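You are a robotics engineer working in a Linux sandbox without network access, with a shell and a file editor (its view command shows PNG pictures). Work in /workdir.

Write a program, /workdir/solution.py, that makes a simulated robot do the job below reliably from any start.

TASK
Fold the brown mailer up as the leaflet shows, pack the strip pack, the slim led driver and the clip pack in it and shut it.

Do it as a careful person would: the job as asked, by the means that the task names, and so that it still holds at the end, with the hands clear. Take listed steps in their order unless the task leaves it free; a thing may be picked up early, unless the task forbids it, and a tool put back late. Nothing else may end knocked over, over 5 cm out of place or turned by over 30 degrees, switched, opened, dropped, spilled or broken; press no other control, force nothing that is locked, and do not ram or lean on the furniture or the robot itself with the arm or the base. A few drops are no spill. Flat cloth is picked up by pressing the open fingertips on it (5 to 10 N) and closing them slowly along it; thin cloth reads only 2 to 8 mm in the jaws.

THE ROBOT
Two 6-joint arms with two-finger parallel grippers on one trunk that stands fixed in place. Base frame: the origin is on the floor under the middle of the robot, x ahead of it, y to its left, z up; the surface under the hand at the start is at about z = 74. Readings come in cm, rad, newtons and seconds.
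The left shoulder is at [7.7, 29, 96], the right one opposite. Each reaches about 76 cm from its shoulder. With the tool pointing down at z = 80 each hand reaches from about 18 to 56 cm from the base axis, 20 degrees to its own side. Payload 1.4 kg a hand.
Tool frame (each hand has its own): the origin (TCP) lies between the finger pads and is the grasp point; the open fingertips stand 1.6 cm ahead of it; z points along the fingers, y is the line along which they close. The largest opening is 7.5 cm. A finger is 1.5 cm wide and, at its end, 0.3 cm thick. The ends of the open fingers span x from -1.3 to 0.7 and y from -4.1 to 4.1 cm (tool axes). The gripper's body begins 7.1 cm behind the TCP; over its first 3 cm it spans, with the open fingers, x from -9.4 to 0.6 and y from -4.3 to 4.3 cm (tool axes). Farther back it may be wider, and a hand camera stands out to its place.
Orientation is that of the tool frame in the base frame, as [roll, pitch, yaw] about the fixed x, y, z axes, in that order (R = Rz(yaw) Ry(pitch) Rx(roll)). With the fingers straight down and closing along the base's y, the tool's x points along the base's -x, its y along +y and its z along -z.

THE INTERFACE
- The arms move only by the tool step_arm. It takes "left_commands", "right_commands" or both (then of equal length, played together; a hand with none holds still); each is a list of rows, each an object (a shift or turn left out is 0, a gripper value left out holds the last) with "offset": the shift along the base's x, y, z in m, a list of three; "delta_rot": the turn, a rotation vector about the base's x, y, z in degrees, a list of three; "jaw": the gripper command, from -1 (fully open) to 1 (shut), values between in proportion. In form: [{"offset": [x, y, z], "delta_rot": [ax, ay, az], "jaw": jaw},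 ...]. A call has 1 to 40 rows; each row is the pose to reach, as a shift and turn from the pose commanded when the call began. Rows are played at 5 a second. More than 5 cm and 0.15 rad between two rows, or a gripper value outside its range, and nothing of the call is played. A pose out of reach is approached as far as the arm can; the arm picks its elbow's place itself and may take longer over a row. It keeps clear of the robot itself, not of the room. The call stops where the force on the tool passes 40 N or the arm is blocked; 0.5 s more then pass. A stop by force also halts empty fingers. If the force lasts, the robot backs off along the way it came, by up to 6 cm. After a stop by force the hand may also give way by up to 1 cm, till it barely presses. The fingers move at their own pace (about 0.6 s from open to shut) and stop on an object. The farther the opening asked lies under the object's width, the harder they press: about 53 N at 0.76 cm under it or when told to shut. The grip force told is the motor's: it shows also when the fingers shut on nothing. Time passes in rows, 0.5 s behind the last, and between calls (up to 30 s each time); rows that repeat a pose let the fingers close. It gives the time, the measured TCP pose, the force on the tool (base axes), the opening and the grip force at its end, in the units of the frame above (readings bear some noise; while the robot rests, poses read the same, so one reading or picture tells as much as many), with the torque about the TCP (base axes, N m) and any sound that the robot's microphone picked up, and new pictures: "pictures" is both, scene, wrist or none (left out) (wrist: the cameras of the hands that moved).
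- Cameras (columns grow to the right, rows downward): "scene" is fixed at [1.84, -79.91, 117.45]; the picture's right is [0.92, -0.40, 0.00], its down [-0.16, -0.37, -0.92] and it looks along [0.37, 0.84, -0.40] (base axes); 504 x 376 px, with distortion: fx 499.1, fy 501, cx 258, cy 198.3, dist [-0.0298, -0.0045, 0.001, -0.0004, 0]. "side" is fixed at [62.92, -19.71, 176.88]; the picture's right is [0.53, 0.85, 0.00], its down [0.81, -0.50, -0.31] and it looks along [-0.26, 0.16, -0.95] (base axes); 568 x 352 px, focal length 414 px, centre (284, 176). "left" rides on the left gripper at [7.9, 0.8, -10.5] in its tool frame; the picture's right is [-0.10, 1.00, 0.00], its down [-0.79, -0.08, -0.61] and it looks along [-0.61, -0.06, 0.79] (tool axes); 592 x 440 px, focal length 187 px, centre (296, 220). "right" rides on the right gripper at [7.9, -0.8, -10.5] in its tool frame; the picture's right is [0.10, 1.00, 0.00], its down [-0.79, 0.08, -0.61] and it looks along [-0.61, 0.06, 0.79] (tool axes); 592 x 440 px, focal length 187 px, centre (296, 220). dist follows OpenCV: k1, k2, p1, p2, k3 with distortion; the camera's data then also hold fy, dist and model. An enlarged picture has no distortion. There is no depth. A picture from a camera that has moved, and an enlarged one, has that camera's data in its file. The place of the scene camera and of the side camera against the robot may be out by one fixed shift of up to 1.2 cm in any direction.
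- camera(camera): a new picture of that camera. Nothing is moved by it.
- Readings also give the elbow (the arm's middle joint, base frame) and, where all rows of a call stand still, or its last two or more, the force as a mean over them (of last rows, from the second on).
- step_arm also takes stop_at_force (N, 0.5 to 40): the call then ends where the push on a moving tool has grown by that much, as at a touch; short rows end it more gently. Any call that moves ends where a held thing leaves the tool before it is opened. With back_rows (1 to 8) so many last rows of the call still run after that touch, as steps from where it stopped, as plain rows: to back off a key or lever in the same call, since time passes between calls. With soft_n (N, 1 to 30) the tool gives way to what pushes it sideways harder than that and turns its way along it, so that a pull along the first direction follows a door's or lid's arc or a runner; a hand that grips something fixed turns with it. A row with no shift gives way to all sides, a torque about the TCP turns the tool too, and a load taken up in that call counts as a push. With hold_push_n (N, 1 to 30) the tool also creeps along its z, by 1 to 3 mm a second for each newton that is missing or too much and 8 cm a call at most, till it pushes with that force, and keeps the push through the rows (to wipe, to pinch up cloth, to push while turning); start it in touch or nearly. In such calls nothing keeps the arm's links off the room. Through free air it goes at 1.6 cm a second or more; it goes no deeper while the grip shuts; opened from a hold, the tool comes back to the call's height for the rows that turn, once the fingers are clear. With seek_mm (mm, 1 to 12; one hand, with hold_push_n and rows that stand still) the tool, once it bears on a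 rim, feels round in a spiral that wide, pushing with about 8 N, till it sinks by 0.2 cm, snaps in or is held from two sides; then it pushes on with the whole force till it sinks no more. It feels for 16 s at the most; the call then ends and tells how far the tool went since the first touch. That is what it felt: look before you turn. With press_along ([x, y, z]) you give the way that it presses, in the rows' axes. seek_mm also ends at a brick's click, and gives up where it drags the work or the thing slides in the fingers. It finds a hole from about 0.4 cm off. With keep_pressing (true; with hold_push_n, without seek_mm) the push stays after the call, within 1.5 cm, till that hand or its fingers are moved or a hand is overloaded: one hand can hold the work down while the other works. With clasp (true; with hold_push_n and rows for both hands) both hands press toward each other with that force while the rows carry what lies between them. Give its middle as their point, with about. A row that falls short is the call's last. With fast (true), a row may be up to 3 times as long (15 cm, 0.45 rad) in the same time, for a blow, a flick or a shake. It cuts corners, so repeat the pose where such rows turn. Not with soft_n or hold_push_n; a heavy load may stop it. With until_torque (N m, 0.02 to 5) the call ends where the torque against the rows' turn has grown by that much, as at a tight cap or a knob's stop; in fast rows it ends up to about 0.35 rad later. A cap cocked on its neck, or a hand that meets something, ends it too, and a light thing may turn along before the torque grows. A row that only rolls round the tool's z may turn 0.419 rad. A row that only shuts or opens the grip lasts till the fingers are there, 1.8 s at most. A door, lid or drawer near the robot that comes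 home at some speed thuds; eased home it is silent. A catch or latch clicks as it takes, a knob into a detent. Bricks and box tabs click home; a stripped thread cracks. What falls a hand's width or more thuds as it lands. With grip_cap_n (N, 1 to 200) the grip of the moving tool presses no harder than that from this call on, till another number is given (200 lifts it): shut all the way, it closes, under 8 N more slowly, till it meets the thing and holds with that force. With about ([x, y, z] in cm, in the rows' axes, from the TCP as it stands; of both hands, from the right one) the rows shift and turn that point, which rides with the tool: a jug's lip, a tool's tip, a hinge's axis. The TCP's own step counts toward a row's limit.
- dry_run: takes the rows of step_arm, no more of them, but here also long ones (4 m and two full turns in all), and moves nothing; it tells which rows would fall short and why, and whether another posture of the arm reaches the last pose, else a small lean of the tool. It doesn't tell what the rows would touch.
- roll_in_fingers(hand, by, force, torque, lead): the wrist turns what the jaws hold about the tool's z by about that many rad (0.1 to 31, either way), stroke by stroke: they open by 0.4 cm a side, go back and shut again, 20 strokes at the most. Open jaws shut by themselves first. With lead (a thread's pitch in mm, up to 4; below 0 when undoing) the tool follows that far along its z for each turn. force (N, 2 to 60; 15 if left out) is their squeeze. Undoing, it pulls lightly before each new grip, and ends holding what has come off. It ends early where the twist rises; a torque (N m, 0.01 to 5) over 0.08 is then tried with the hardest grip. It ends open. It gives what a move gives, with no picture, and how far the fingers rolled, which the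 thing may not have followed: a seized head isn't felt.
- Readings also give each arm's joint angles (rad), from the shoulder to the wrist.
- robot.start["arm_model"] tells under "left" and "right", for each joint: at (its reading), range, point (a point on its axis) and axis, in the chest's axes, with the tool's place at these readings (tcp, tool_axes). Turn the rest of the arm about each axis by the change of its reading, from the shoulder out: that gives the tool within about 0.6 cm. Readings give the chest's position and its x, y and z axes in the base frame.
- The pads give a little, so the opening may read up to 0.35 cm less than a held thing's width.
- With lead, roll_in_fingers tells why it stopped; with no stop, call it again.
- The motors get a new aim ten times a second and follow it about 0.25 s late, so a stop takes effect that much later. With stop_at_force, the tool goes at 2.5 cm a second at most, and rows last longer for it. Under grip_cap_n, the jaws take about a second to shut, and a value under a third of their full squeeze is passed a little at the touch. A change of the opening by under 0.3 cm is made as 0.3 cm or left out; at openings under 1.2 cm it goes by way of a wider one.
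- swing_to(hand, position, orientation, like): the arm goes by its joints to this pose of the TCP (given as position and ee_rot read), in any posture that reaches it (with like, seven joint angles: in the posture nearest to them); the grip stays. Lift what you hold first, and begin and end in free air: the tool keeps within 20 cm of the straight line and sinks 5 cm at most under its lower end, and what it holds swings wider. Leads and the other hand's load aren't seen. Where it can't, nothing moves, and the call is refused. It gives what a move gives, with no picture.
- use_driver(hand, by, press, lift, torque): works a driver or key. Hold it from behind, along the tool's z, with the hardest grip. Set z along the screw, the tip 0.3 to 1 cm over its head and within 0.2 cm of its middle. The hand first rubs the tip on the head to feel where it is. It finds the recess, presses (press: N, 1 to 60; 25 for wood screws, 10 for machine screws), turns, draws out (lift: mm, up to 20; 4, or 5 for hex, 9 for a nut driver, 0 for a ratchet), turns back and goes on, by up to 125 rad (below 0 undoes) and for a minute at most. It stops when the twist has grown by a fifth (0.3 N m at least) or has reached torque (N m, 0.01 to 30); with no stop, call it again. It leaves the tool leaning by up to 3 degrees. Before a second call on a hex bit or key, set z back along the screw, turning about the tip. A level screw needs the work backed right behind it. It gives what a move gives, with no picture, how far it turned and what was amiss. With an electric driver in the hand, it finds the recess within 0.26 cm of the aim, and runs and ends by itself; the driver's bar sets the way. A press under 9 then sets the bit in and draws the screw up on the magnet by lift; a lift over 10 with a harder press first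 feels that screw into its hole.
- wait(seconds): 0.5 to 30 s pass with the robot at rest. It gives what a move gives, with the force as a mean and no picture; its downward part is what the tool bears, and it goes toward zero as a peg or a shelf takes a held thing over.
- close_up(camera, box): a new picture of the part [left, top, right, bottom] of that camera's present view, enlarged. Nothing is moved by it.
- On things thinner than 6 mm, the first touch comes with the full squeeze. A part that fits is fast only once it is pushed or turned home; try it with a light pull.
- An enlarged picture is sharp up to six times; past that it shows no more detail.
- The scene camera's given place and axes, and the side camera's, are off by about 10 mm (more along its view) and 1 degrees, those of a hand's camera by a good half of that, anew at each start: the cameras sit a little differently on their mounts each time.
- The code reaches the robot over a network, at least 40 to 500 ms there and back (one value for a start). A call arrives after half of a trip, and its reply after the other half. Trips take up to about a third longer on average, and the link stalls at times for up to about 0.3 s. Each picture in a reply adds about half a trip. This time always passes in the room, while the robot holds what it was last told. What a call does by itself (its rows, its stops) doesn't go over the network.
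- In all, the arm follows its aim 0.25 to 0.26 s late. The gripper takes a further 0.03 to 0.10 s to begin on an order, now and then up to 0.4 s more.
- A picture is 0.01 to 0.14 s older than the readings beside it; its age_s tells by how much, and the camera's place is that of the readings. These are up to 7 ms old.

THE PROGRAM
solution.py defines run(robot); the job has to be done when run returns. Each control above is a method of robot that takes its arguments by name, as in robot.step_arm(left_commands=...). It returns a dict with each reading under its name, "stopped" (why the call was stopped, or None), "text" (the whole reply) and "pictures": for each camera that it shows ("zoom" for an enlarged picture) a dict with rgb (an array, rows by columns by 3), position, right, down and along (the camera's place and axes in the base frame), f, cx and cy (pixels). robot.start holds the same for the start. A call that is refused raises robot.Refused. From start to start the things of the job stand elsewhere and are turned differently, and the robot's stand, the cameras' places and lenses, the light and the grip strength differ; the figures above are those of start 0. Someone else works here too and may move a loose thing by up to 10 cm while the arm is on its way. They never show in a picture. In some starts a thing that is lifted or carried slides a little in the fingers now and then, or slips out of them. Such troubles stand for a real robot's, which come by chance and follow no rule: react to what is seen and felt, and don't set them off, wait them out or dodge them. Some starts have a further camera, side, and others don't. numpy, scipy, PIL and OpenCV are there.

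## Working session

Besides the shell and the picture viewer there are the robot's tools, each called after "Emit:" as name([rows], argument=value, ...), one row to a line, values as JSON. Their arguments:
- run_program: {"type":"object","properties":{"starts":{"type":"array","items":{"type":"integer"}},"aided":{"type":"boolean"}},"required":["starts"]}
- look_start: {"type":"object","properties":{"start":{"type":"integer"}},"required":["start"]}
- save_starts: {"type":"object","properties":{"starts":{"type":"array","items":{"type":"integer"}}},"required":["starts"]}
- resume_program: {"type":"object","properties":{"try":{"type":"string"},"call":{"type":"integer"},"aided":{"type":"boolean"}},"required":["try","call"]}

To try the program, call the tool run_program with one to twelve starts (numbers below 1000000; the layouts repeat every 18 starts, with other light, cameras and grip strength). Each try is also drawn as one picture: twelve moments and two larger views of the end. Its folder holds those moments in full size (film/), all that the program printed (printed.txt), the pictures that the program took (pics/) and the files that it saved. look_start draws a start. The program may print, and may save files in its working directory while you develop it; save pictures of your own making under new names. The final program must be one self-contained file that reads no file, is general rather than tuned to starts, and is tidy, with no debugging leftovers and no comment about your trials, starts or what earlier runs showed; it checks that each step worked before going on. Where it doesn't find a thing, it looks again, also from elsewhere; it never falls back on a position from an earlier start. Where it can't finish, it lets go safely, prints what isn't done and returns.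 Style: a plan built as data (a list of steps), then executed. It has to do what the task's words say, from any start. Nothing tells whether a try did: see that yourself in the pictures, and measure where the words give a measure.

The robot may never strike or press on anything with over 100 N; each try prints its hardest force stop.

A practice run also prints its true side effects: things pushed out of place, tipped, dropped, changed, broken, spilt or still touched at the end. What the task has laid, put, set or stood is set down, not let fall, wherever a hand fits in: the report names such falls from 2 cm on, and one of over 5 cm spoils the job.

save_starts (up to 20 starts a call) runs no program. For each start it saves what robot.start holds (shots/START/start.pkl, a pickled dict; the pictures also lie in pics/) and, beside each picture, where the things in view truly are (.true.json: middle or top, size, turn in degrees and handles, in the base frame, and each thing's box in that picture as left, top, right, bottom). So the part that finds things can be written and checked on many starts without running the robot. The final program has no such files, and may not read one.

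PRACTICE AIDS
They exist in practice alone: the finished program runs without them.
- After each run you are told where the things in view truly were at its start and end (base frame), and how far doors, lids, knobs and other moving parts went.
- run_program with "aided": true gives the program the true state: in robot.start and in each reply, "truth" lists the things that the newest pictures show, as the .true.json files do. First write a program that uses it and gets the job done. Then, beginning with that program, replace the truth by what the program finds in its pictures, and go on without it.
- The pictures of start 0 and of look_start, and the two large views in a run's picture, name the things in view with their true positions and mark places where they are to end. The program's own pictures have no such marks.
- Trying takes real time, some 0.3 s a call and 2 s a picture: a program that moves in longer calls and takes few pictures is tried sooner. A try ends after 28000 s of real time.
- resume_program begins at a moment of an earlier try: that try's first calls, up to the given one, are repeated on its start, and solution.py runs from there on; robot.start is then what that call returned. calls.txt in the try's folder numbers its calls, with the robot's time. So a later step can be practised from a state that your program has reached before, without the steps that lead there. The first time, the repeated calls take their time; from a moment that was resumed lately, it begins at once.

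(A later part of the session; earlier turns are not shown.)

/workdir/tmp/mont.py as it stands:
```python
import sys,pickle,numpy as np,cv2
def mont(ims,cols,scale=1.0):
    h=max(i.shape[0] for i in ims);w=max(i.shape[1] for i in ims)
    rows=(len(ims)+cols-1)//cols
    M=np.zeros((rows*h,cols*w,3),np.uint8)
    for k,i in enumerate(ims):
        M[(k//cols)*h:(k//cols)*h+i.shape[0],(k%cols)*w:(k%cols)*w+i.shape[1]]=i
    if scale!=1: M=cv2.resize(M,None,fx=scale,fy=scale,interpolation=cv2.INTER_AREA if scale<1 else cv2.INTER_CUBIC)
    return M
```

View /workdir/tmp/a.png

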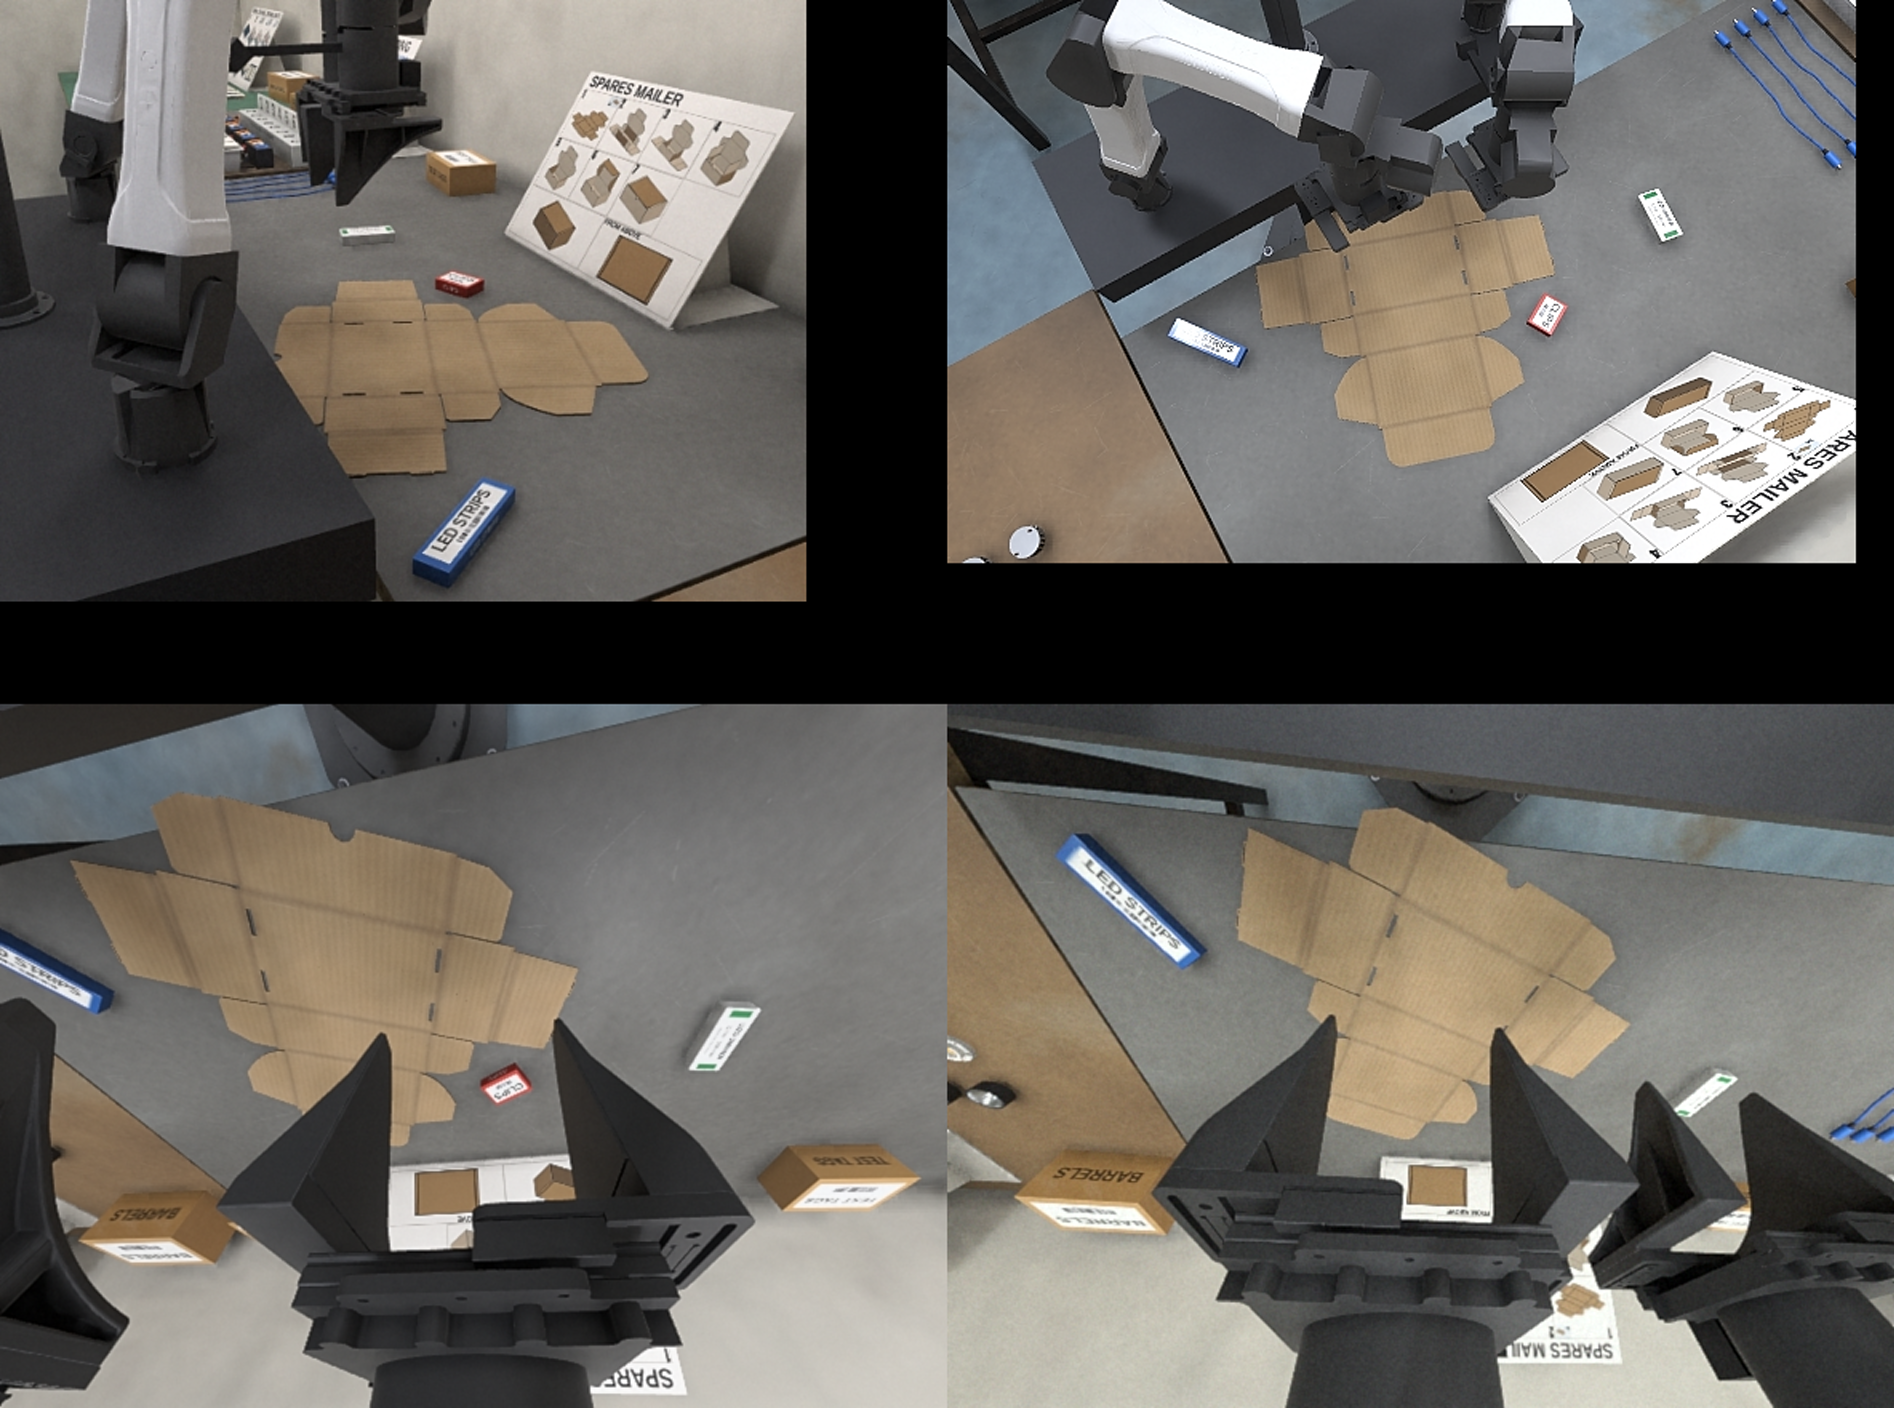

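View /workdir/tmp/b.png

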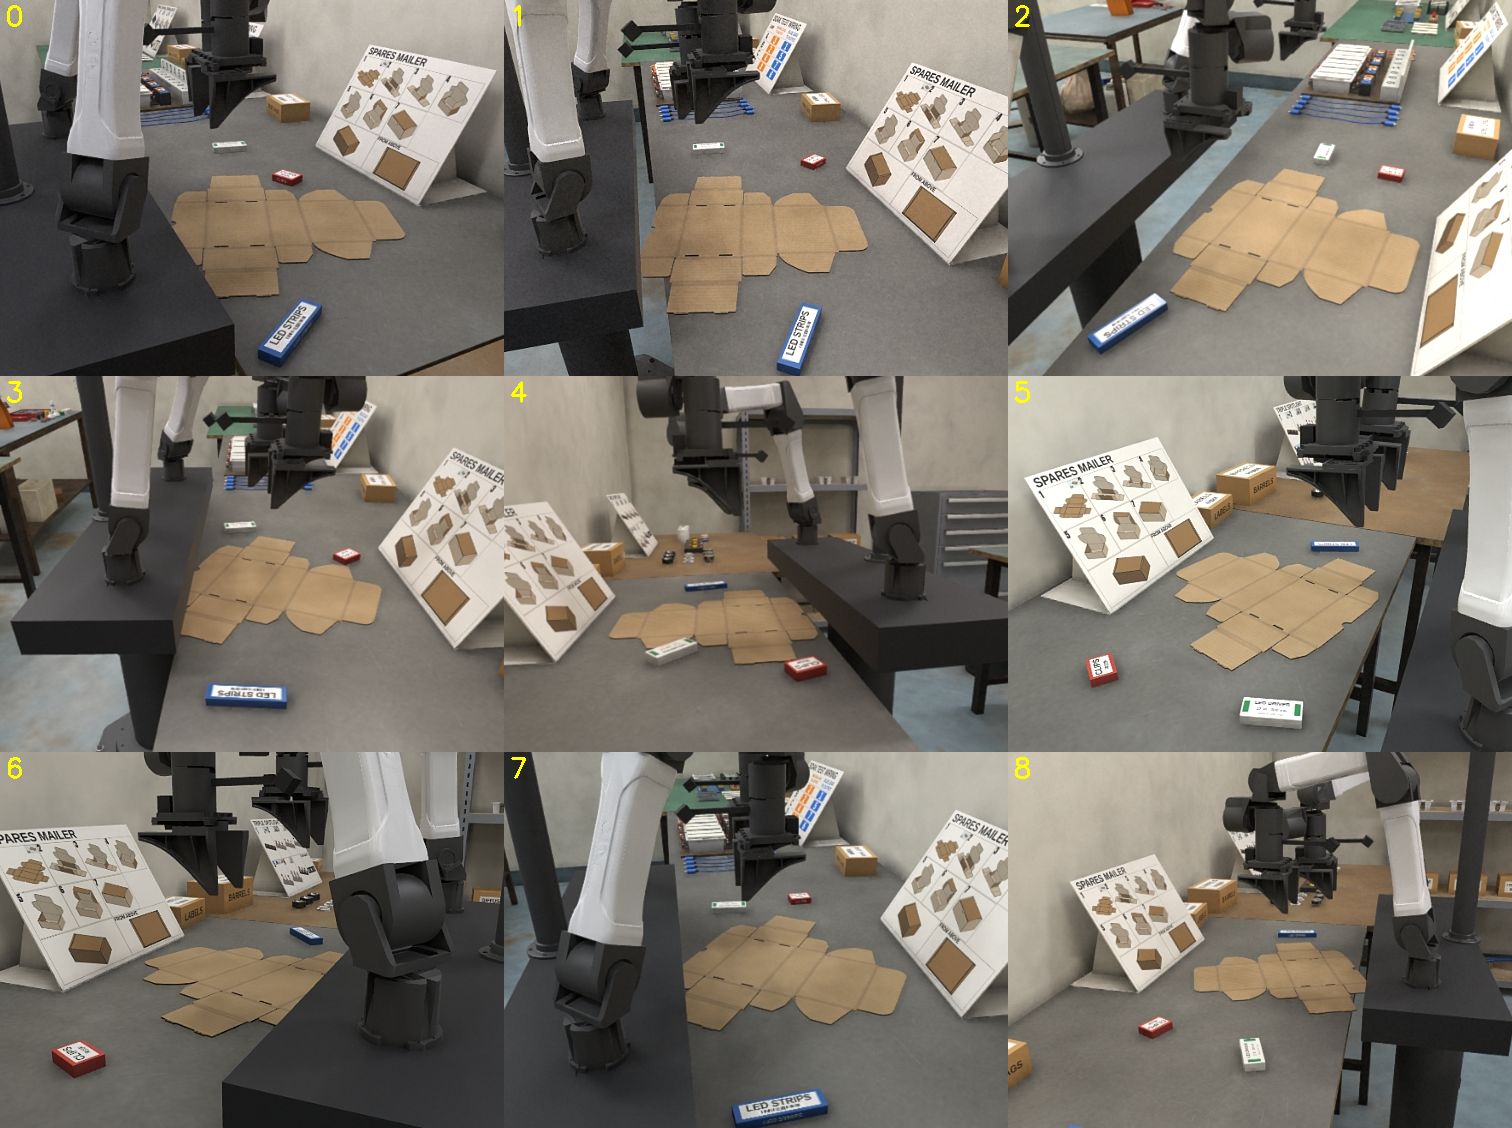

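View /workdir/tmp/c.png

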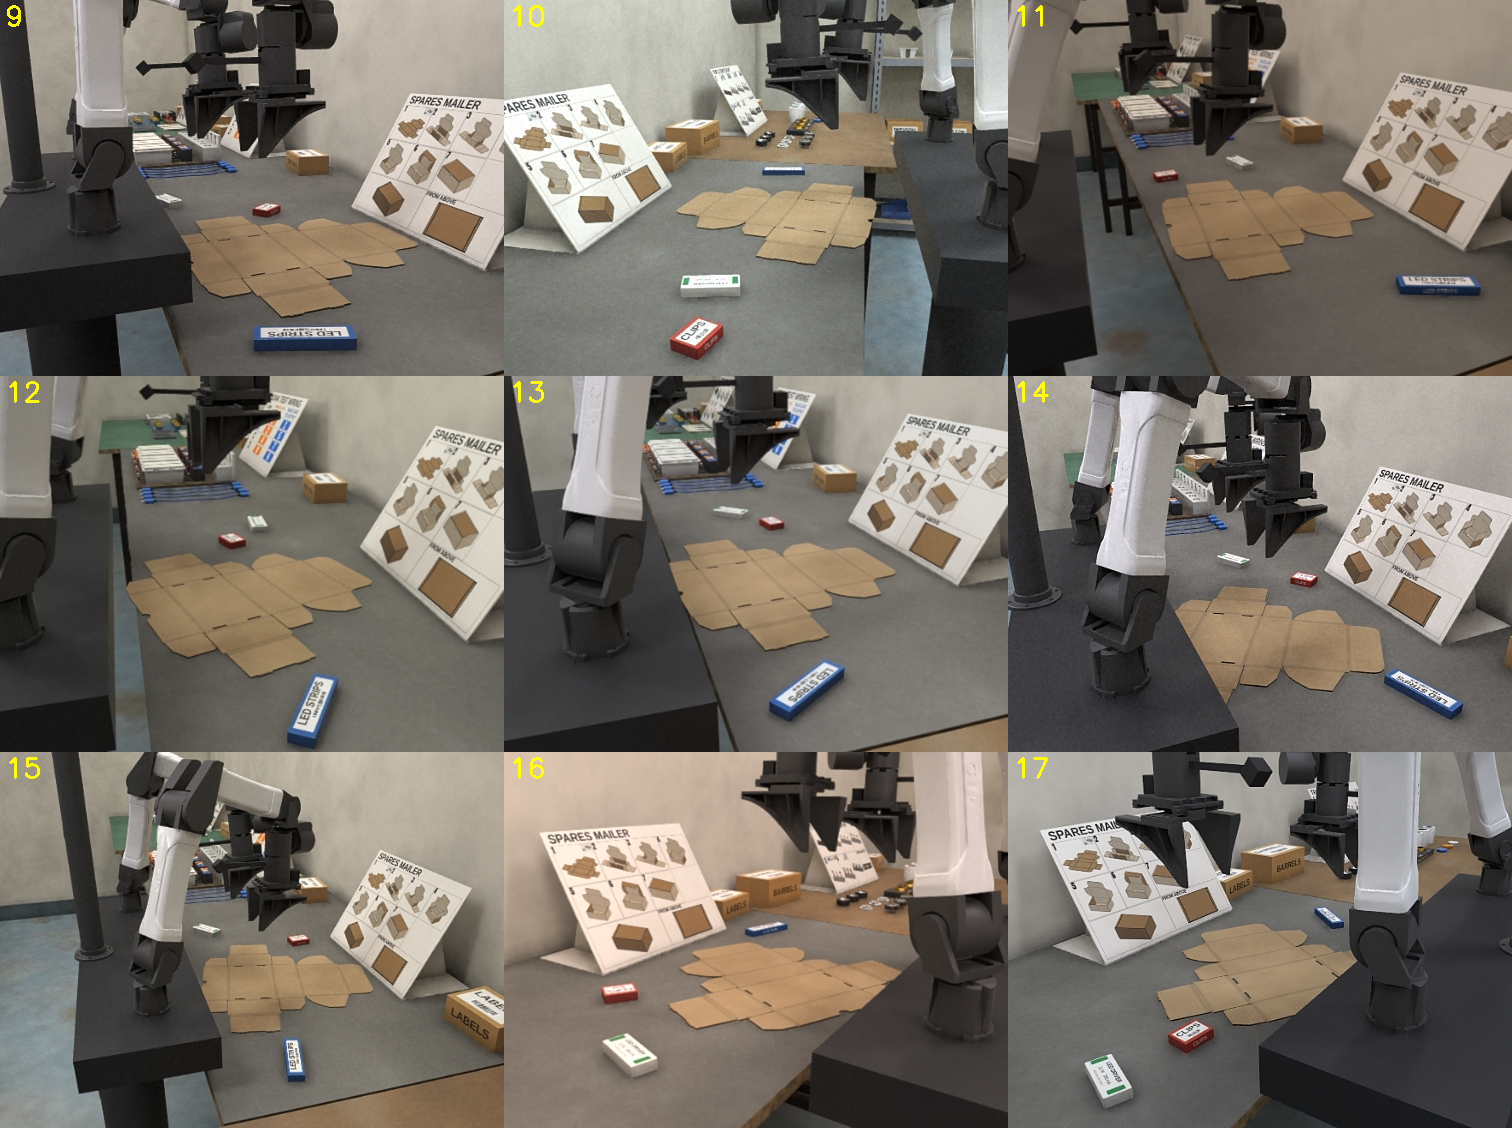

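```bash
cd /workdir; python3 - <<'E'
import json,glob,pickle
for s in range(18):
    T={}
    for f in glob.glob(f'shots/{s}/pics/*.true.json'):
        for t in json.load(open(f))['things']: T[t['name']]=t
    d=pickle.load(open(f'shots/{s}/start.pkl','rb'))
    print(s,list(d['pictures']),d['left_position'],d['right_position'],d['chest position'])
    for n in ['brown mailer','strip pack','slim led driver','clip pack']:
        t=T.get(n); print('    ',n,t and (t['centre'],t['size'],t['yaw']))
    if s==0:
        for n,t in T.items(): print(n,{k:v for k,v in t.items() if k not in('name','box')})
    print('    ',[n for n in T if not n.startswith('brown mailer') and n not in ['strip pack','slim led driver','clip pack']], len(T))
E
cat > solution.py <<'E'
import numpy as np, cv2
def run(robot):
    print(robot.start.get('truth'))
    print([a for a in dir(robot) if not a.startswith('_')])
    r=robot.close_up(camera='scene',box=[310,35,504,215])
    print(r['text'])
    r=robot.close_up(camera='scene',box=[335,55,415,125])
    r=robot.close_up(camera='scene',box=[410,55,490,135])
    r=robot.close_up(camera='scene',box=[325,85,425,155])
    r=robot.close_up(camera='scene',box=[160,160,420,310])
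    r=robot.close_up(camera='side',box=[180,110,400,300])
    r=robot.close_up(camera='side',box=[330,210,568,352])
    print({k:v for k,v in r['pictures']['zoom'].items() if k!='rgb'})
E
```

```text
0 ['scene', 'right', 'left', 'side'] [31.09, 12.16, 95.2] [26.43, -6.79, 97.33] [0.01, -0.0, 96.02]
     brown mailer ([33.6, -1.9, 74.1], [19.6, 11.8, 0.3], -111.0)
     strip pack ([27.7, -34.5, 74.8], [12.2, 3.2, 1.6], 35.0)
     slim led driver ([47.9, 38.7, 74.9], [8.8, 3.8, 1.8], -11.0)
     clip pack ([51.9, 13.1, 74.8], [5.6, 4.2, 1.7], -64.0)
brown mailer {'centre': [33.6, -1.9, 74.1], 'size': [19.6, 11.8, 0.3], 'yaw': -111.0, 'tilt': 0, 'foot_top_z': [74.0, 74.3]}
strip pack {'centre': [27.7, -34.5, 74.8], 'size': [12.2, 3.2, 1.6], 'yaw': 35.0, 'tilt': 0, 'foot_top_z': [74.0, 75.6]}
brown mailer inside {'top': [34.0, -2.0, 74.3], 'size': [15.2, 9.1], 'yaw': -111.0}
slim led driver {'centre': [47.9, 38.7, 74.9], 'size': [8.8, 3.8, 1.8], 'yaw': -11.0, 'tilt': 0, 'foot_top_z': [74.0, 75.8]}
clip pack {'centre': [51.9, 13.1, 74.8], 'size': [5.6, 4.2, 1.7], 'yaw': -64.0, 'tilt': 0, 'foot_top_z': [74.0, 75.7]}
brown mailer left front ear {'centre': [29.3, 12.7, 74.1], 'handles': [[30.4, 14.5, 74.1]], 'moves': 'turns', 'axis': [0.94, -0.35, 0.0], 'pivot': [28.2, 10.3, 74.1], 'now': -0.0, 'shut_open': [90.0, 0.0]}
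brown mailer left outer wall {'centre': [38.3, 10.5, 74.1], 'moves': 'turns', 'axis': [0.94, -0.35, 0.0], 'pivot': [37.1, 7.3, 74.1], 'now': -0.0, 'shut_open': [90.0, 0.0]}
brown mailer left wall top {'centre': [39.6, 13.9, 74.1], 'moves': 'turns', 'axis': [0.94, -0.35, 0.0], 'pivot': [39.4, 13.6, 74.1], 'now': 0.0, 'shut_open': [90.0, 0.0]}
brown mailer left inner wall {'centre': [40.8, 17.3, 74.1], 'handles': [[41.7, 19.7, 74.1]], 'moves': 'turns', 'axis': [0.94, -0.35, 0.0], 'pivot': [39.7, 14.2, 74.1], 'now': 0.0, 'shut_open': [90.0, 0.0]}
brown mailer right front ear {'centre': [20.8, -10.0, 74.1], 'handles': [[20.4, -12.1, 74.1]], 'moves': 'turns', 'axis': [-0.94, 0.35, 0.0], 'pivot': [21.5, -7.4, 74.1], 'now': -0.0, 'shut_open': [90.0, 0.0]}
brown mailer right outer wall {'centre': [28.9, -14.2, 74.1], 'moves': 'turns', 'axis': [-0.94, 0.35, 0.0], 'pivot': [30.1, -11.1, 74.1], 'now': -0.0, 'shut_open': [90.0, 0.0]}
brown mailer front wall {'centre': [25.0, 1.4, 74.1], 'moves': 'turns', 'axis': [0.35, 0.94, 0.0], 'pivot': [28.1, 0.2, 74.1], 'now': 0.0, 'shut_open': [90.0, 0.0]}
brown mailer right wall top {'centre': [27.6, -17.7, 74.1], 'moves': 'turns', 'axis': [-0.94, 0.35, 0.0], 'pivot': [27.7, -17.3, 74.1], 'now': 0.0, 'shut_open': [90.0, 0.0]}
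brown mailer left back ear {'centre': [46.4, 6.2, 74.1], 'handles': [[46.8, 8.3, 74.1]], 'moves': 'turns', 'axis': [0.94, -0.35, 0.0], 'pivot': [45.7, 3.7, 74.1], 'now': 0.0, 'shut_open': [90.0, 0.0]}
brown mailer right inner wall {'centre': [26.3, -21.1, 74.1], 'handles': [[25.4, -23.4, 74.1]], 'moves': 'turns', 'axis': [-0.94, 0.35, 0.0], 'pivot': [27.5, -18.0, 74.1], 'now': 0.0, 'shut_open': [90.0, 0.0]}
brown mailer right back ear {'centre': [37.8, -16.4, 74.1], 'handles': [[36.7, -18.2, 74.1]], 'moves': 'turns', 'axis': [-0.94, 0.35, 0.0], 'pivot': [38.9, -14.0, 74.1], 'now': 0.0, 'shut_open': [90.0, 0.0]}
     [] 16
1 ['scene', 'right', 'left', 'side'] [27.29, 2.54, 95.21] [28.02, -18.19, 100.77] [0.0, 0.0, 95.99]
     brown mailer ([30.1, -14.0, 74.1], [19.6, 11.8, 0.3], -104.0)
     strip pack ([37.5, -46.3, 74.8], [12.2, 3.2, 1.6], 55.0)
     slim led driver ([35.8, 26.4, 74.9], [8.8, 3.8, 1.8], -6.0)
     clip pack ([61.2, 10.2, 74.8], [5.6, 4.2, 1.7], 31.0)
     [] 16
2 ['scene', 'right', 'left', 'side'] [25.57, 59.01, 95.24] [27.15, -3.93, 95.2] [-0.01, 0.01, 95.99]
     brown mailer ([36.3, 6.1, 74.1], [19.6, 11.8, 0.3], -97.0)
     strip pack ([26.1, -25.4, 74.8], [12.2, 3.2, 1.6], -113.0)
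     slim led driver ([41.6, 39.9, 74.9], [8.8, 3.8, 1.8], -89.0)
     clip pack ([58.9, 34.8, 74.8], [5.6, 4.2, 1.7], 174.0)
     ['blue plug', 'blue test lead'] 16
3 ['scene', 'right', 'left', 'side'] [27.42, 0.35, 95.21] [32.15, -22.91, 98.6] [-0.0, 0.01, 96.01]
     brown mailer ([26.8, -10.4, 74.1], [19.6, 11.8, 0.3], -112.0)
     strip pack ([27.2, -47.9, 74.8], [12.2, 3.2, 1.6], 175.0)
     slim led driver ([25.6, 18.3, 74.9], [8.8, 3.8, 1.8], 8.0)
     clip pack ([52.5, -0.6, 74.8], [5.6, 4.2, 1.7], -145.0)
     [] 16
4 ['scene', 'right', 'left', 'side'] [32.66, 22.13, 100.74] [31.54, -10.9, 98.52] [-0.01, 0.0, 96.01]
     brown mailer ([27.7, 2.2, 74.1], [19.6, 11.8, 0.3], -91.0)
     strip pack ([37.5, -27.1, 74.8], [12.2, 3.2, 1.6], -171.0)
     slim led driver ([44.5, 20.0, 74.9], [8.8, 3.8, 1.8], 38.0)
     clip pack ([22.7, 30.9, 74.8], [5.6, 4.2, 1.7], 17.0)
     [] 16
5 ['scene', 'right', 'left', 'side'] [25.36, 10.56, 102.19] [25.68, -9.37, 101.42] [-0.0, -0.01, 95.98]
     brown mailer ([41.8, -4.1, 74.1], [19.6, 11.8, 0.3], -106.0)
     strip pack ([42.8, -33.8, 74.8], [12.2, 3.2, 1.6], 23.0)
     slim led driver ([33.2, 26.7, 74.9], [8.8, 3.8, 1.8], -162.0)
     clip pack ([62.6, 29.7, 74.8], [5.6, 4.2, 1.7], -39.0)
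     [] 16
6 ['scene', 'right', 'left', 'side'] [31.69, 10.93, 95.2] [28.6, -17.24, 99.41] [0.0, 0.01, 95.99]
     brown mailer ([30.6, -8.9, 74.1], [19.6, 11.8, 0.3], -106.0)
     strip pack ([37.5, -42.5, 74.8], [12.2, 3.2, 1.6], -47.0)
     slim led driver ([20.6, 14.5, 74.9], [8.8, 3.8, 1.8], -75.0)
     clip pack ([43.7, 28.5, 74.8], [5.6, 4.2, 1.7], -21.0)
     [] 16
7 ['scene', 'right', 'left', 'side'] [29.79, 26.1, 95.16] [27.29, -0.92, 95.24] [-0.0, 0.01, 96.01]
     brown mailer ([30.9, 9.4, 74.1], [19.6, 11.8, 0.3], -126.0)
     strip pack ([27.1, -32.0, 74.8], [12.2, 3.2, 1.6], 3.0)
     slim led driver ([29.3, 38.0, 74.9], [8.8, 3.8, 1.8], 173.0)
     clip pack ([48.8, 40.5, 74.8], [5.6, 4.2, 1.7], 0.0)
     [] 16
8 ['scene', 'right', 'left', 'side'] [33.42, 21.22, 98.1] [26.96, -5.36, 95.16] [-0.01, 0.0, 96.01]
     brown mailer ([31.9, 0.2, 74.1], [19.6, 11.8, 0.3], -69.0)
     strip pack ([40.8, -29.8, 74.8], [12.2, 3.2, 1.6], -168.0)
     slim led driver ([35.8, 44.3, 74.9], [8.8, 3.8, 1.8], -68.0)
     clip pack ([57.8, 38.5, 74.8], [5.6, 4.2, 1.7], 67.0)
     [] 16
9 ['scene', 'right', 'left', 'side'] [27.26, 0.46, 95.25] [29.95, -25.75, 95.16] [-0.0, 0.0, 96.02]
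     brown mailer ([33.1, -17.4, 74.1], [19.6, 11.8, 0.3], -88.0)
     strip pack ([28.7, -48.2, 74.8], [12.2, 3.2, 1.6], 161.0)
     slim led driver ([23.8, 23.4, 74.9], [8.8, 3.8, 1.8], 109.0)
     clip pack ([44.1, 6.8, 74.8], [5.6, 4.2, 1.7], 36.0)
     [] 16
10 ['scene', 'right', 'left', 'side'] [30.92, 24.59, 99.5] [26.24, -7.4, 100.35] [-0.01, 0.02, 95.99]
     brown mailer ([35.2, 0.4, 74.1], [19.6, 11.8, 0.3], -97.0)
     strip pack ([47.4, -32.2, 74.8], [12.2, 3.2, 1.6], 11.0)
     slim led driver ([47.4, 36.3, 74.9], [8.8, 3.8, 1.8], 14.0)
     clip pack ([45.1, 49.2, 74.8], [5.6, 4.2, 1.7], -107.0)
     [] 16
11 ['scene', 'right', 'left', 'side'] [29.4, 16.02, 99.85] [35.92, -16.49, 95.19] [0.0, 0.01, 96.0]
     brown mailer ([44.4, -2.1, 74.1], [19.6, 11.8, 0.3], -95.0)
     strip pack ([66.2, -40.0, 74.8], [12.2, 3.2, 1.6], -24.0)
     slim led driver ([58.8, 32.2, 74.9], [8.8, 3.8, 1.8], 102.0)
     clip pack ([37.5, 28.7, 74.8], [5.6, 4.2, 1.7], 4.0)
     [] 16
12 ['scene', 'right', 'left', 'side'] [33.9, 20.49, 95.18] [30.38, -13.81, 101.41] [0.0, 0.01, 96.01]
     brown mailer ([32.9, -3.4, 74.1], [19.6, 11.8, 0.3], -76.0)
     strip pack ([39.1, -36.7, 74.8], [12.2, 3.2, 1.6], 55.0)
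     slim led driver ([51.1, 35.4, 74.9], [8.8, 3.8, 1.8], 84.0)
     clip pack ([42.3, 24.8, 74.8], [5.6, 4.2, 1.7], 108.0)
     [] 16
13 ['scene', 'right', 'left', 'side'] [19.99, 51.94, 99.22] [27.11, -4.01, 98.22] [0.01, 0.02, 95.99]
     brown mailer ([31.2, 5.3, 74.1], [19.6, 11.8, 0.3], -84.0)
     strip pack ([30.7, -30.0, 74.8], [12.2, 3.2, 1.6], -147.0)
     slim led driver ([39.2, 48.0, 74.9], [8.8, 3.8, 1.8], 138.0)
     clip pack ([46.9, 36.3, 74.8], [5.6, 4.2, 1.7], 102.0)
     ['blue plug'] 16
14 ['scene', 'right', 'left', 'side'] [35.15, 18.12, 95.17] [31.43, -11.72, 95.19] [0.01, 0.0, 96.0]
     brown mailer ([27.1, -4.2, 74.1], [19.6, 11.8, 0.3], -122.0)
     strip pack ([50.0, -34.3, 74.8], [12.2, 3.2, 1.6], 107.0)
     slim led driver ([42.5, 33.1, 74.9], [8.8, 3.8, 1.8], 119.0)
     clip pack ([54.2, 13.9, 74.8], [5.6, 4.2, 1.7], -51.0)
     [] 16
15 ['scene', 'right', 'left', 'side'] [31.43, 11.42, 95.17] [30.92, -12.71, 95.2] [0.0, 0.01, 96.02]
     brown mailer ([32.9, -2.9, 74.1], [19.6, 11.8, 0.3], -103.0)
     strip pack ([31.5, -38.4, 74.8], [12.2, 3.2, 1.6], 74.0)
     slim led driver ([28.6, 34.2, 74.9], [8.8, 3.8, 1.8], 127.0)
     clip pack ([53.6, 17.9, 74.8], [5.6, 4.2, 1.7], 3.0)
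     [] 16
16 ['scene', 'right', 'left', 'side'] [29.37, 15.88, 102.58] [25.92, -8.44, 99.17] [0.01, -0.01, 95.98]
     brown mailer ([38.4, 3.6, 74.1], [19.6, 11.8, 0.3], -115.0)
     strip pack ([64.5, -26.9, 74.8], [12.2, 3.2, 1.6], -106.0)
     slim led driver ([44.9, 39.6, 74.9], [8.8, 3.8, 1.8], 162.0)
     clip pack ([62.3, 25.3, 74.8], [5.6, 4.2, 1.7], 57.0)
     [] 16
17 ['scene', 'right', 'left', 'side'] [31.34, 33.0, 100.97] [27.2, -1.78, 95.2] [-0.0, 0.01, 96.01]
     brown mailer ([34.4, 8.9, 74.1], [19.6, 11.8, 0.3], -122.0)
     strip pack ([42.6, -25.0, 74.8], [12.2, 3.2, 1.6], -41.0)
     slim led driver ([37.8, 47.9, 74.9], [8.8, 3.8, 1.8], 158.0)
     clip pack ([35.7, 34.1, 74.8], [5.6, 4.2, 1.7], -96.0)
     [] 16
```

Emit:
run_program(starts=[0], aided=true)

```text
start 0: the program ran to its end; ended at 1 s after 7 calls; force stops 0; side effects: none; picture: runs/002_start0/film.png
truly, at the start (base frame, cm): brown mailer middle [33.6, -1.9, 74.1], turned -111.0 degrees; strip pack middle [27.7, -34.5, 74.8], turned 35.0 degrees; brown mailer inside top [34.0, -2.0, 74.3], turned -111.0 degrees; slim led driver middle [47.9, 38.7, 74.9], turned -11.0 degrees; clip pack middle [51.9, 13.1, 74.8], turned -64.0 degrees; brown mailer left front ear middle [29.3, 12.7, 74.1], turned to -0.0 degrees (shut 90.0, open 0.0); brown mailer left outer wall middle [38.3, 10.5, 74.1], turned to -0.0 degrees (shut 90.0, open 0.0); brown mailer left wall top middle [39.6, 13.9, 74.1], turned to 0.0 degrees (shut 90.0, open 0.0); brown mailer left inner wall middle [40.8, 17.3, 74.1], turned to 0.0 degrees (shut 90.0, open 0.0); brown mailer right front ear middle [20.8, -10.0, 74.1], turned to -0.0 degrees (shut 90.0, open 0.0); brown mailer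 right outer wall middle [28.9, -14.2, 74.1], turned to -0.0 degrees (shut 90.0, open 0.0); brown mailer front wall middle [25.0, 1.4, 74.1], turned to 0.0 degrees (shut 90.0, open 0.0); brown mailer right wall top middle [27.6, -17.7, 74.1], turned to 0.0 degrees (shut 90.0, open 0.0); brown mailer left back ear middle [46.4, 6.2, 74.1], turned to 0.0 degrees (shut 90.0, open 0.0); brown mailer right inner wall middle [26.3, -21.1, 74.1], turned to 0.0 degrees (shut 90.0, open 0.0); brown mailer right back ear middle [37.8, -16.4, 74.1], turned to 0.0 degrees (shut 90.0, open 0.0)
truly, at the end (base frame, cm): brown mailer middle [33.6, -1.9, 74.1], turned -111.0 degrees; strip pack middle [27.7, -34.5, 74.8], turned 35.0 degrees; brown mailer inside top [34.0, -2.0, 74.3], turned -111.0 degrees; slim led driver middle [47.9, 38.7, 74.9], turned -11.0 degrees; clip pack middle [51.9, 13.1, 74.8], turned -64.0 degrees; brown mailer left front ear middle [29.3, 12.7, 74.1], turned to -0.0 degrees (shut 90.0, open 0.0); brown mailer left outer wall middle [38.3, 10.5, 74.1], turned to -0.0 degrees (shut 90.0, open 0.0); brown mailer left wall top middle [39.6, 13.9, 74.1], turned to 0.0 degrees (shut 90.0, open 0.0); brown mailer left inner wall middle [40.8, 17.3, 74.1], turned to 0.0 degrees (shut 90.0, open 0.0); brown mailer right front ear middle [20.8, -10.0, 74.1], turned to -0.0 degrees (shut 90.0, open 0.0); brown mailer right outer wall middle [28.9, -14.2, 74.1], turned to -0.0 degrees (shut 90.0, open 0.0); brown mailer front wall middle [25.0, 1.4, 74.1], turned to 0.0 degrees (shut 90.0, open 0.0); brown mailer right wall top middle [27.6, -17.7, 74.1], turned to 0.0 degrees (shut 90.0, open 0.0); brown mailer left back ear middle [46.4, 6.2, 74.1], turned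 to 0.0 degrees (shut 90.0, open 0.0); brown mailer right inner wall middle [26.3, -21.1, 74.1], turned to 0.0 degrees (shut 90.0, open 0.0); brown mailer right back ear middle [37.8, -16.4, 74.1], turned to 0.0 degrees (shut 90.0, open 0.0)
truly, parts that move: brown mailer left front ear turns from 90 (shut) to 0 (open) degrees: -0 at the start, -0 to -0 on the way, -0 at the end; brown mailer left outer wall turns from 90 (shut) to 0 (open) degrees: -0 at the start, -0 to -0 on the way, -0 at the end; brown mailer left wall top turns from 90 (shut) to 0 (open) degrees: 0 at the start, 0 to 0 on the way, 0 at the end; brown mailer left inner wall turns from 90 (shut) to 0 (open) degrees: 0 at the start, 0 to 0 on the way, 0 at the end; brown mailer right front ear turns from 90 (shut) to 0 (open) degrees: -0 at the start, -0 to -0 on the way, -0 at the end; brown mailer right outer wall turns from 90 (shut) to 0 (open) degrees: -0 at the start, -0 to -0 on the way, -0 at the end; brown mailer front wall turns from 90 (shut) to 0 (open) degrees: 0 at the start, 0 to 0 on the way, 0 at the end; brown mailer right wall top turns from 90 (shut) to 0 (open) degrees: 0 at the start, 0 to 0 on the way, 0 at the end
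nt ear', 'centre': [29.3, 12.7, 74.1], 'handles': [[30.4, 14.5, 74.1]], 'moves': 'turns', 'axis': [0.94, -0.35, 0.0], 'pivot': [28.2, 10.3, 74.1], 'now': -0.0, 'shut_open': [90.0, 0.0]}, {'name': 'brown mailer left outer wall', 'centre': [38.3, 10.5, 74.1], 'moves': 'turns', 'axis': [0.94, -0.35, 0.0], 'pivot': [37.1, 7.3, 74.1], 'now': -0.0, 'shut_open': [90.0, 0.0]}, {'name': 'brown mailer left wall top', 'centre': [39.6, 13.9, 74.1], 'moves': 'turns', 'axis': [0.94, -0.35, 0.0], 'pivot': [39.4, 13.6, 74.1], 'now': 0.0, 'shut_open': [90.0, 0.0]}, {'name': 'brown mailer left inner wall', 'centre': [40.8, 17.3, 74.1], 'handles': [[41.7, 19.7, 74.1]], 'moves': 'turns', 'axis': [0.94, -0.35, 0.0], 'pivot': [39.7, 14.2, 74.1], 'now': 0.0, 'shut_open': [90.0, 0.0]}, {'name': 'brown mailer right front ear', 'centre': [20.8, -10.0, 74.1], 'handles': [[20.4, -12.1, 74.1]], 'moves': 'turns', 'axis': [-0.94, 0.35, 0.0], 'pivot': [21.5, -7.4, 74.1], 'now': -0.0, 'shut_open': [90.0, 0.0]}, {'name': 'brown mailer right outer wall', 'centre': [28.9, -14.2, 74.1], 'moves': 'turns', 'axis': [-0.94, 0.35, 0.0], 'pivot': [30.1, -11.1, 74.1], 'now': -0.0, 'shut_open': [90.0, 0.0]}, {'name': 'brown mailer front wall', 'centre': [25.0, 1.4, 74.1], 'moves': 'turns', 'axis': [0.35, 0.94, 0.0], 'pivot': [28.1, 0.2, 74.1], 'now': 0.0, 'shut_open': [90.0, 0.0]}, {'name': 'brown mailer right wall top', 'centre': [27.6, -17.7, 74.1], 'moves': 'turns', 'axis': [-0.94, 0.35, 0.0], 'pivot': [27.7, -17.3, 74.1], 'now': 0.0, 'shut_open': [90.0, 0.0]}, {'name': 'brown mailer left back ear', 'centre': [46.4, 6.2, 74.1], 'handles': [[46.8, 8.3, 74.1]], 'moves': 'turns', 'axis': [0.94, -0.35, 0.0], 'pivot': [45.7, 3.7, 74.1], 'now': 0.0, 'shut_open': [90.0, 0.0]}, {'name': 'brown mailer right inner wall',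 'centre': [26.3, -21.1, 74.1], 'handles': [[25.4, -23.4, 74.1]], 'moves': 'turns', 'axis': [-0.94, 0.35, 0.0], 'pivot': [27.5, -18.0, 74.1], 'now': 0.0, 'shut_open': [90.0, 0.0]}, {'name': 'brown mailer right back ear', 'centre': [37.8, -16.4, 74.1], 'handles': [[36.7, -18.2, 74.1]], 'moves': 'turns', 'axis': [-0.94, 0.35, 0.0], 'pivot': [38.9, -14.0, 74.1], 'now': 0.0, 'shut_open': [90.0, 0.0]}]
['Refused', 'start']
2.07 times; it has an f, cx and cy of its own
{'position': array([ 62.92, -19.71, 176.88]), 'right': array([0.5268, 0.85  , 0.    ]), 'down': array([ 0.8078, -0.5006, -0.3112]), 'along': array([-0.2645,  0.1639, -0.9504]), 'f': 987.4, 'cx': -109.8, 'cy': -68.0, 'age_s': 0.066}
```

```bash
cd /workdir; ls -R runs/002_start0; cat runs/002_start0/calls.txt; python3 -c "
import cv2,glob
for f in sorted(glob.glob('runs/002_start0/pics/*.png')): print(f,cv2.imread(f).shape)"; tail -c 600 runs/002_start0/printed.txt
```

```text
runs/002_start0:
calls.txt
film
film.png
pics
printed.txt
solution.py

runs/002_start0/film:
00_0s.png
01_0s.png
02_0s.png
03_0s.png
04_0s.png
05_0s.png
06_1s.png
07_1s.png
08_1s.png
09_1s.png
10_1s.png
11_1s.png

runs/002_start0/pics:
000_left.json
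000_left.png
000_right.json
000_right.png
000_scene.json
000_scene.png
000_side.json
000_side.png
001_zoom.json
001_zoom.png
002_zoom.json
002_zoom.png
003_zoom.json
003_zoom.png
004_zoom.json
004_zoom.png
005_zoom.json
005_zoom.png
006_zoom.json
006_zoom.png
007_zoom.json
007_zoom.png
1 0.1 s close_up
2 0.2 s close_up
3 0.4 s close_up
4 0.6 s close_up
5 0.7 s close_up
6 0.9 s close_up
7 1.0 s close_up
runs/002_start0/pics/000_left.png (440, 592, 3)
runs/002_start0/pics/000_right.png (440, 592, 3)
runs/002_start0/pics/000_scene.png (376, 504, 3)
runs/002_start0/pics/000_side.png (352, 568, 3)
runs/002_start0/pics/001_zoom.png (376, 504, 3)
runs/002_start0/pics/002_zoom.png (376, 504, 3)
runs/002_start0/pics/003_zoom.png (376, 504, 3)
runs/002_start0/pics/004_zoom.png (376, 504, 3)
runs/002_start0/pics/005_zoom.png (376, 504, 3)
runs/002_start0/pics/006_zoom.png (352, 568, 3)
runs/002_start0/pics/007_zoom.png (352, 568, 3)
0.35, 0.0], 'pivot': [27.5, -18.0, 74.1], 'now': 0.0, 'shut_open': [90.0, 0.0]}, {'name': 'brown mailer right back ear', 'centre': [37.8, -16.4, 74.1], 'handles': [[36.7, -18.2, 74.1]], 'moves': 'turns', 'axis': [-0.94, 0.35, 0.0], 'pivot': [38.9, -14.0, 74.1], 'now': 0.0, 'shut_open': [90.0, 0.0]}]
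['Refused', 'start']
2.07 times; it has an f, cx and cy of its own
{'position': array([ 62.92, -19.71, 176.88]), 'right': array([0.5268, 0.85  , 0.    ]), 'down': array([ 0.8078, -0.5006, -0.3112]), 'along': array([-0.2645,  0.1639, -0.9504]), 'f': 987.4, 'cx': -109.8, 'cy': -68.0, 'age_s': 0.066}
```

View /workdir/runs/002_start0/film.png

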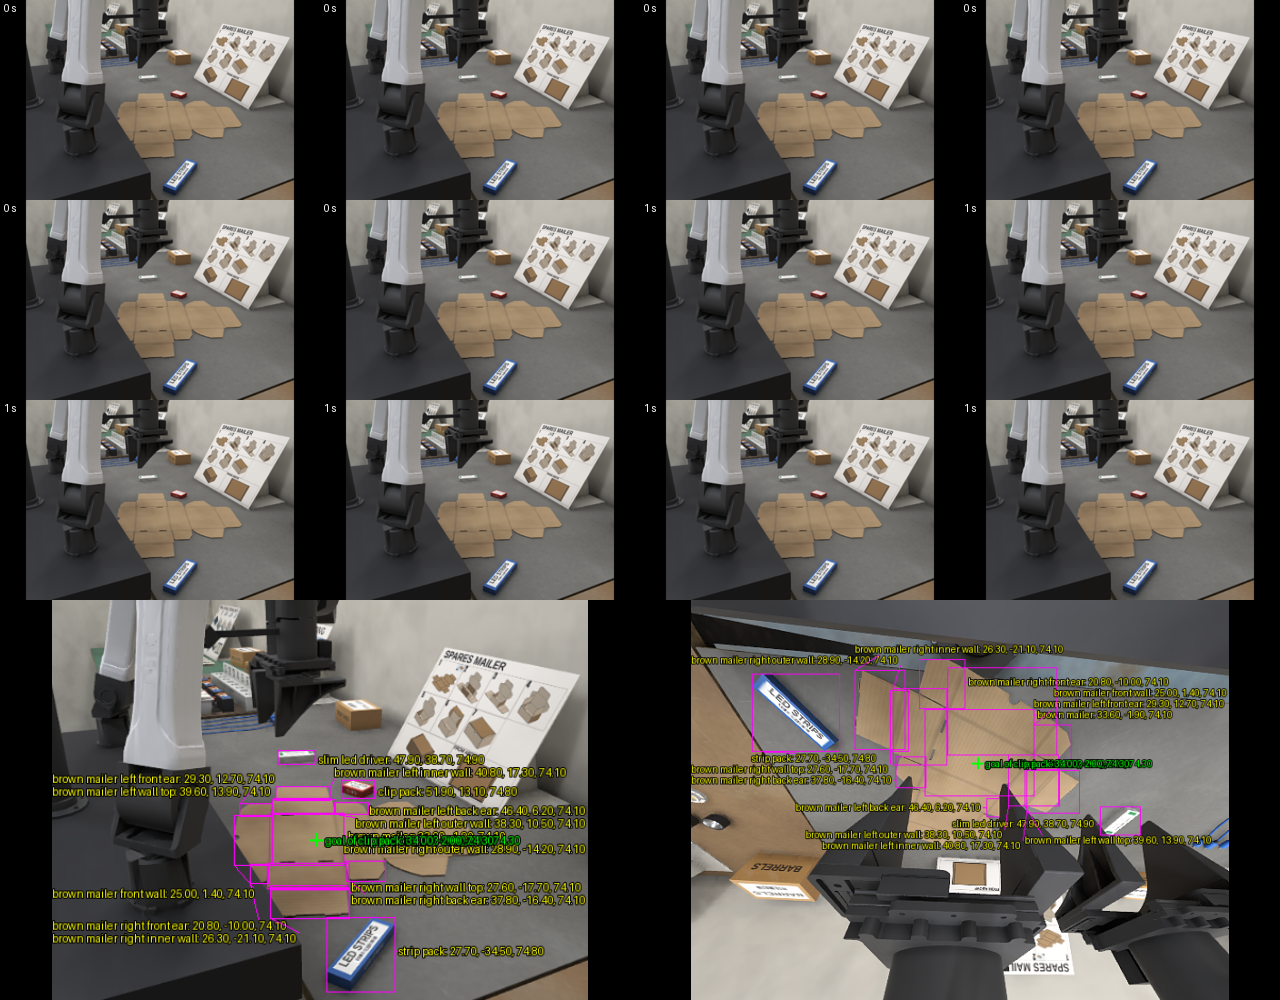

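```bash
cd /workdir; python3 - <<'E'
import sys;sys.path.insert(0,'tmp')
from mont import *
ims=[cv2.imread(f'runs/002_start0/pics/00{c}_zoom.png') for c in [2,3,4,7]]
cv2.imwrite('tmp/a.png',mont(ims,2,1.7))
ims=[cv2.imread(f'runs/002_start0/pics/00{c}_zoom.png') for c in [5,6]]
cv2.imwrite('tmp/b.png',mont(ims,2,1.7))
E
```

```text
(no output)
```

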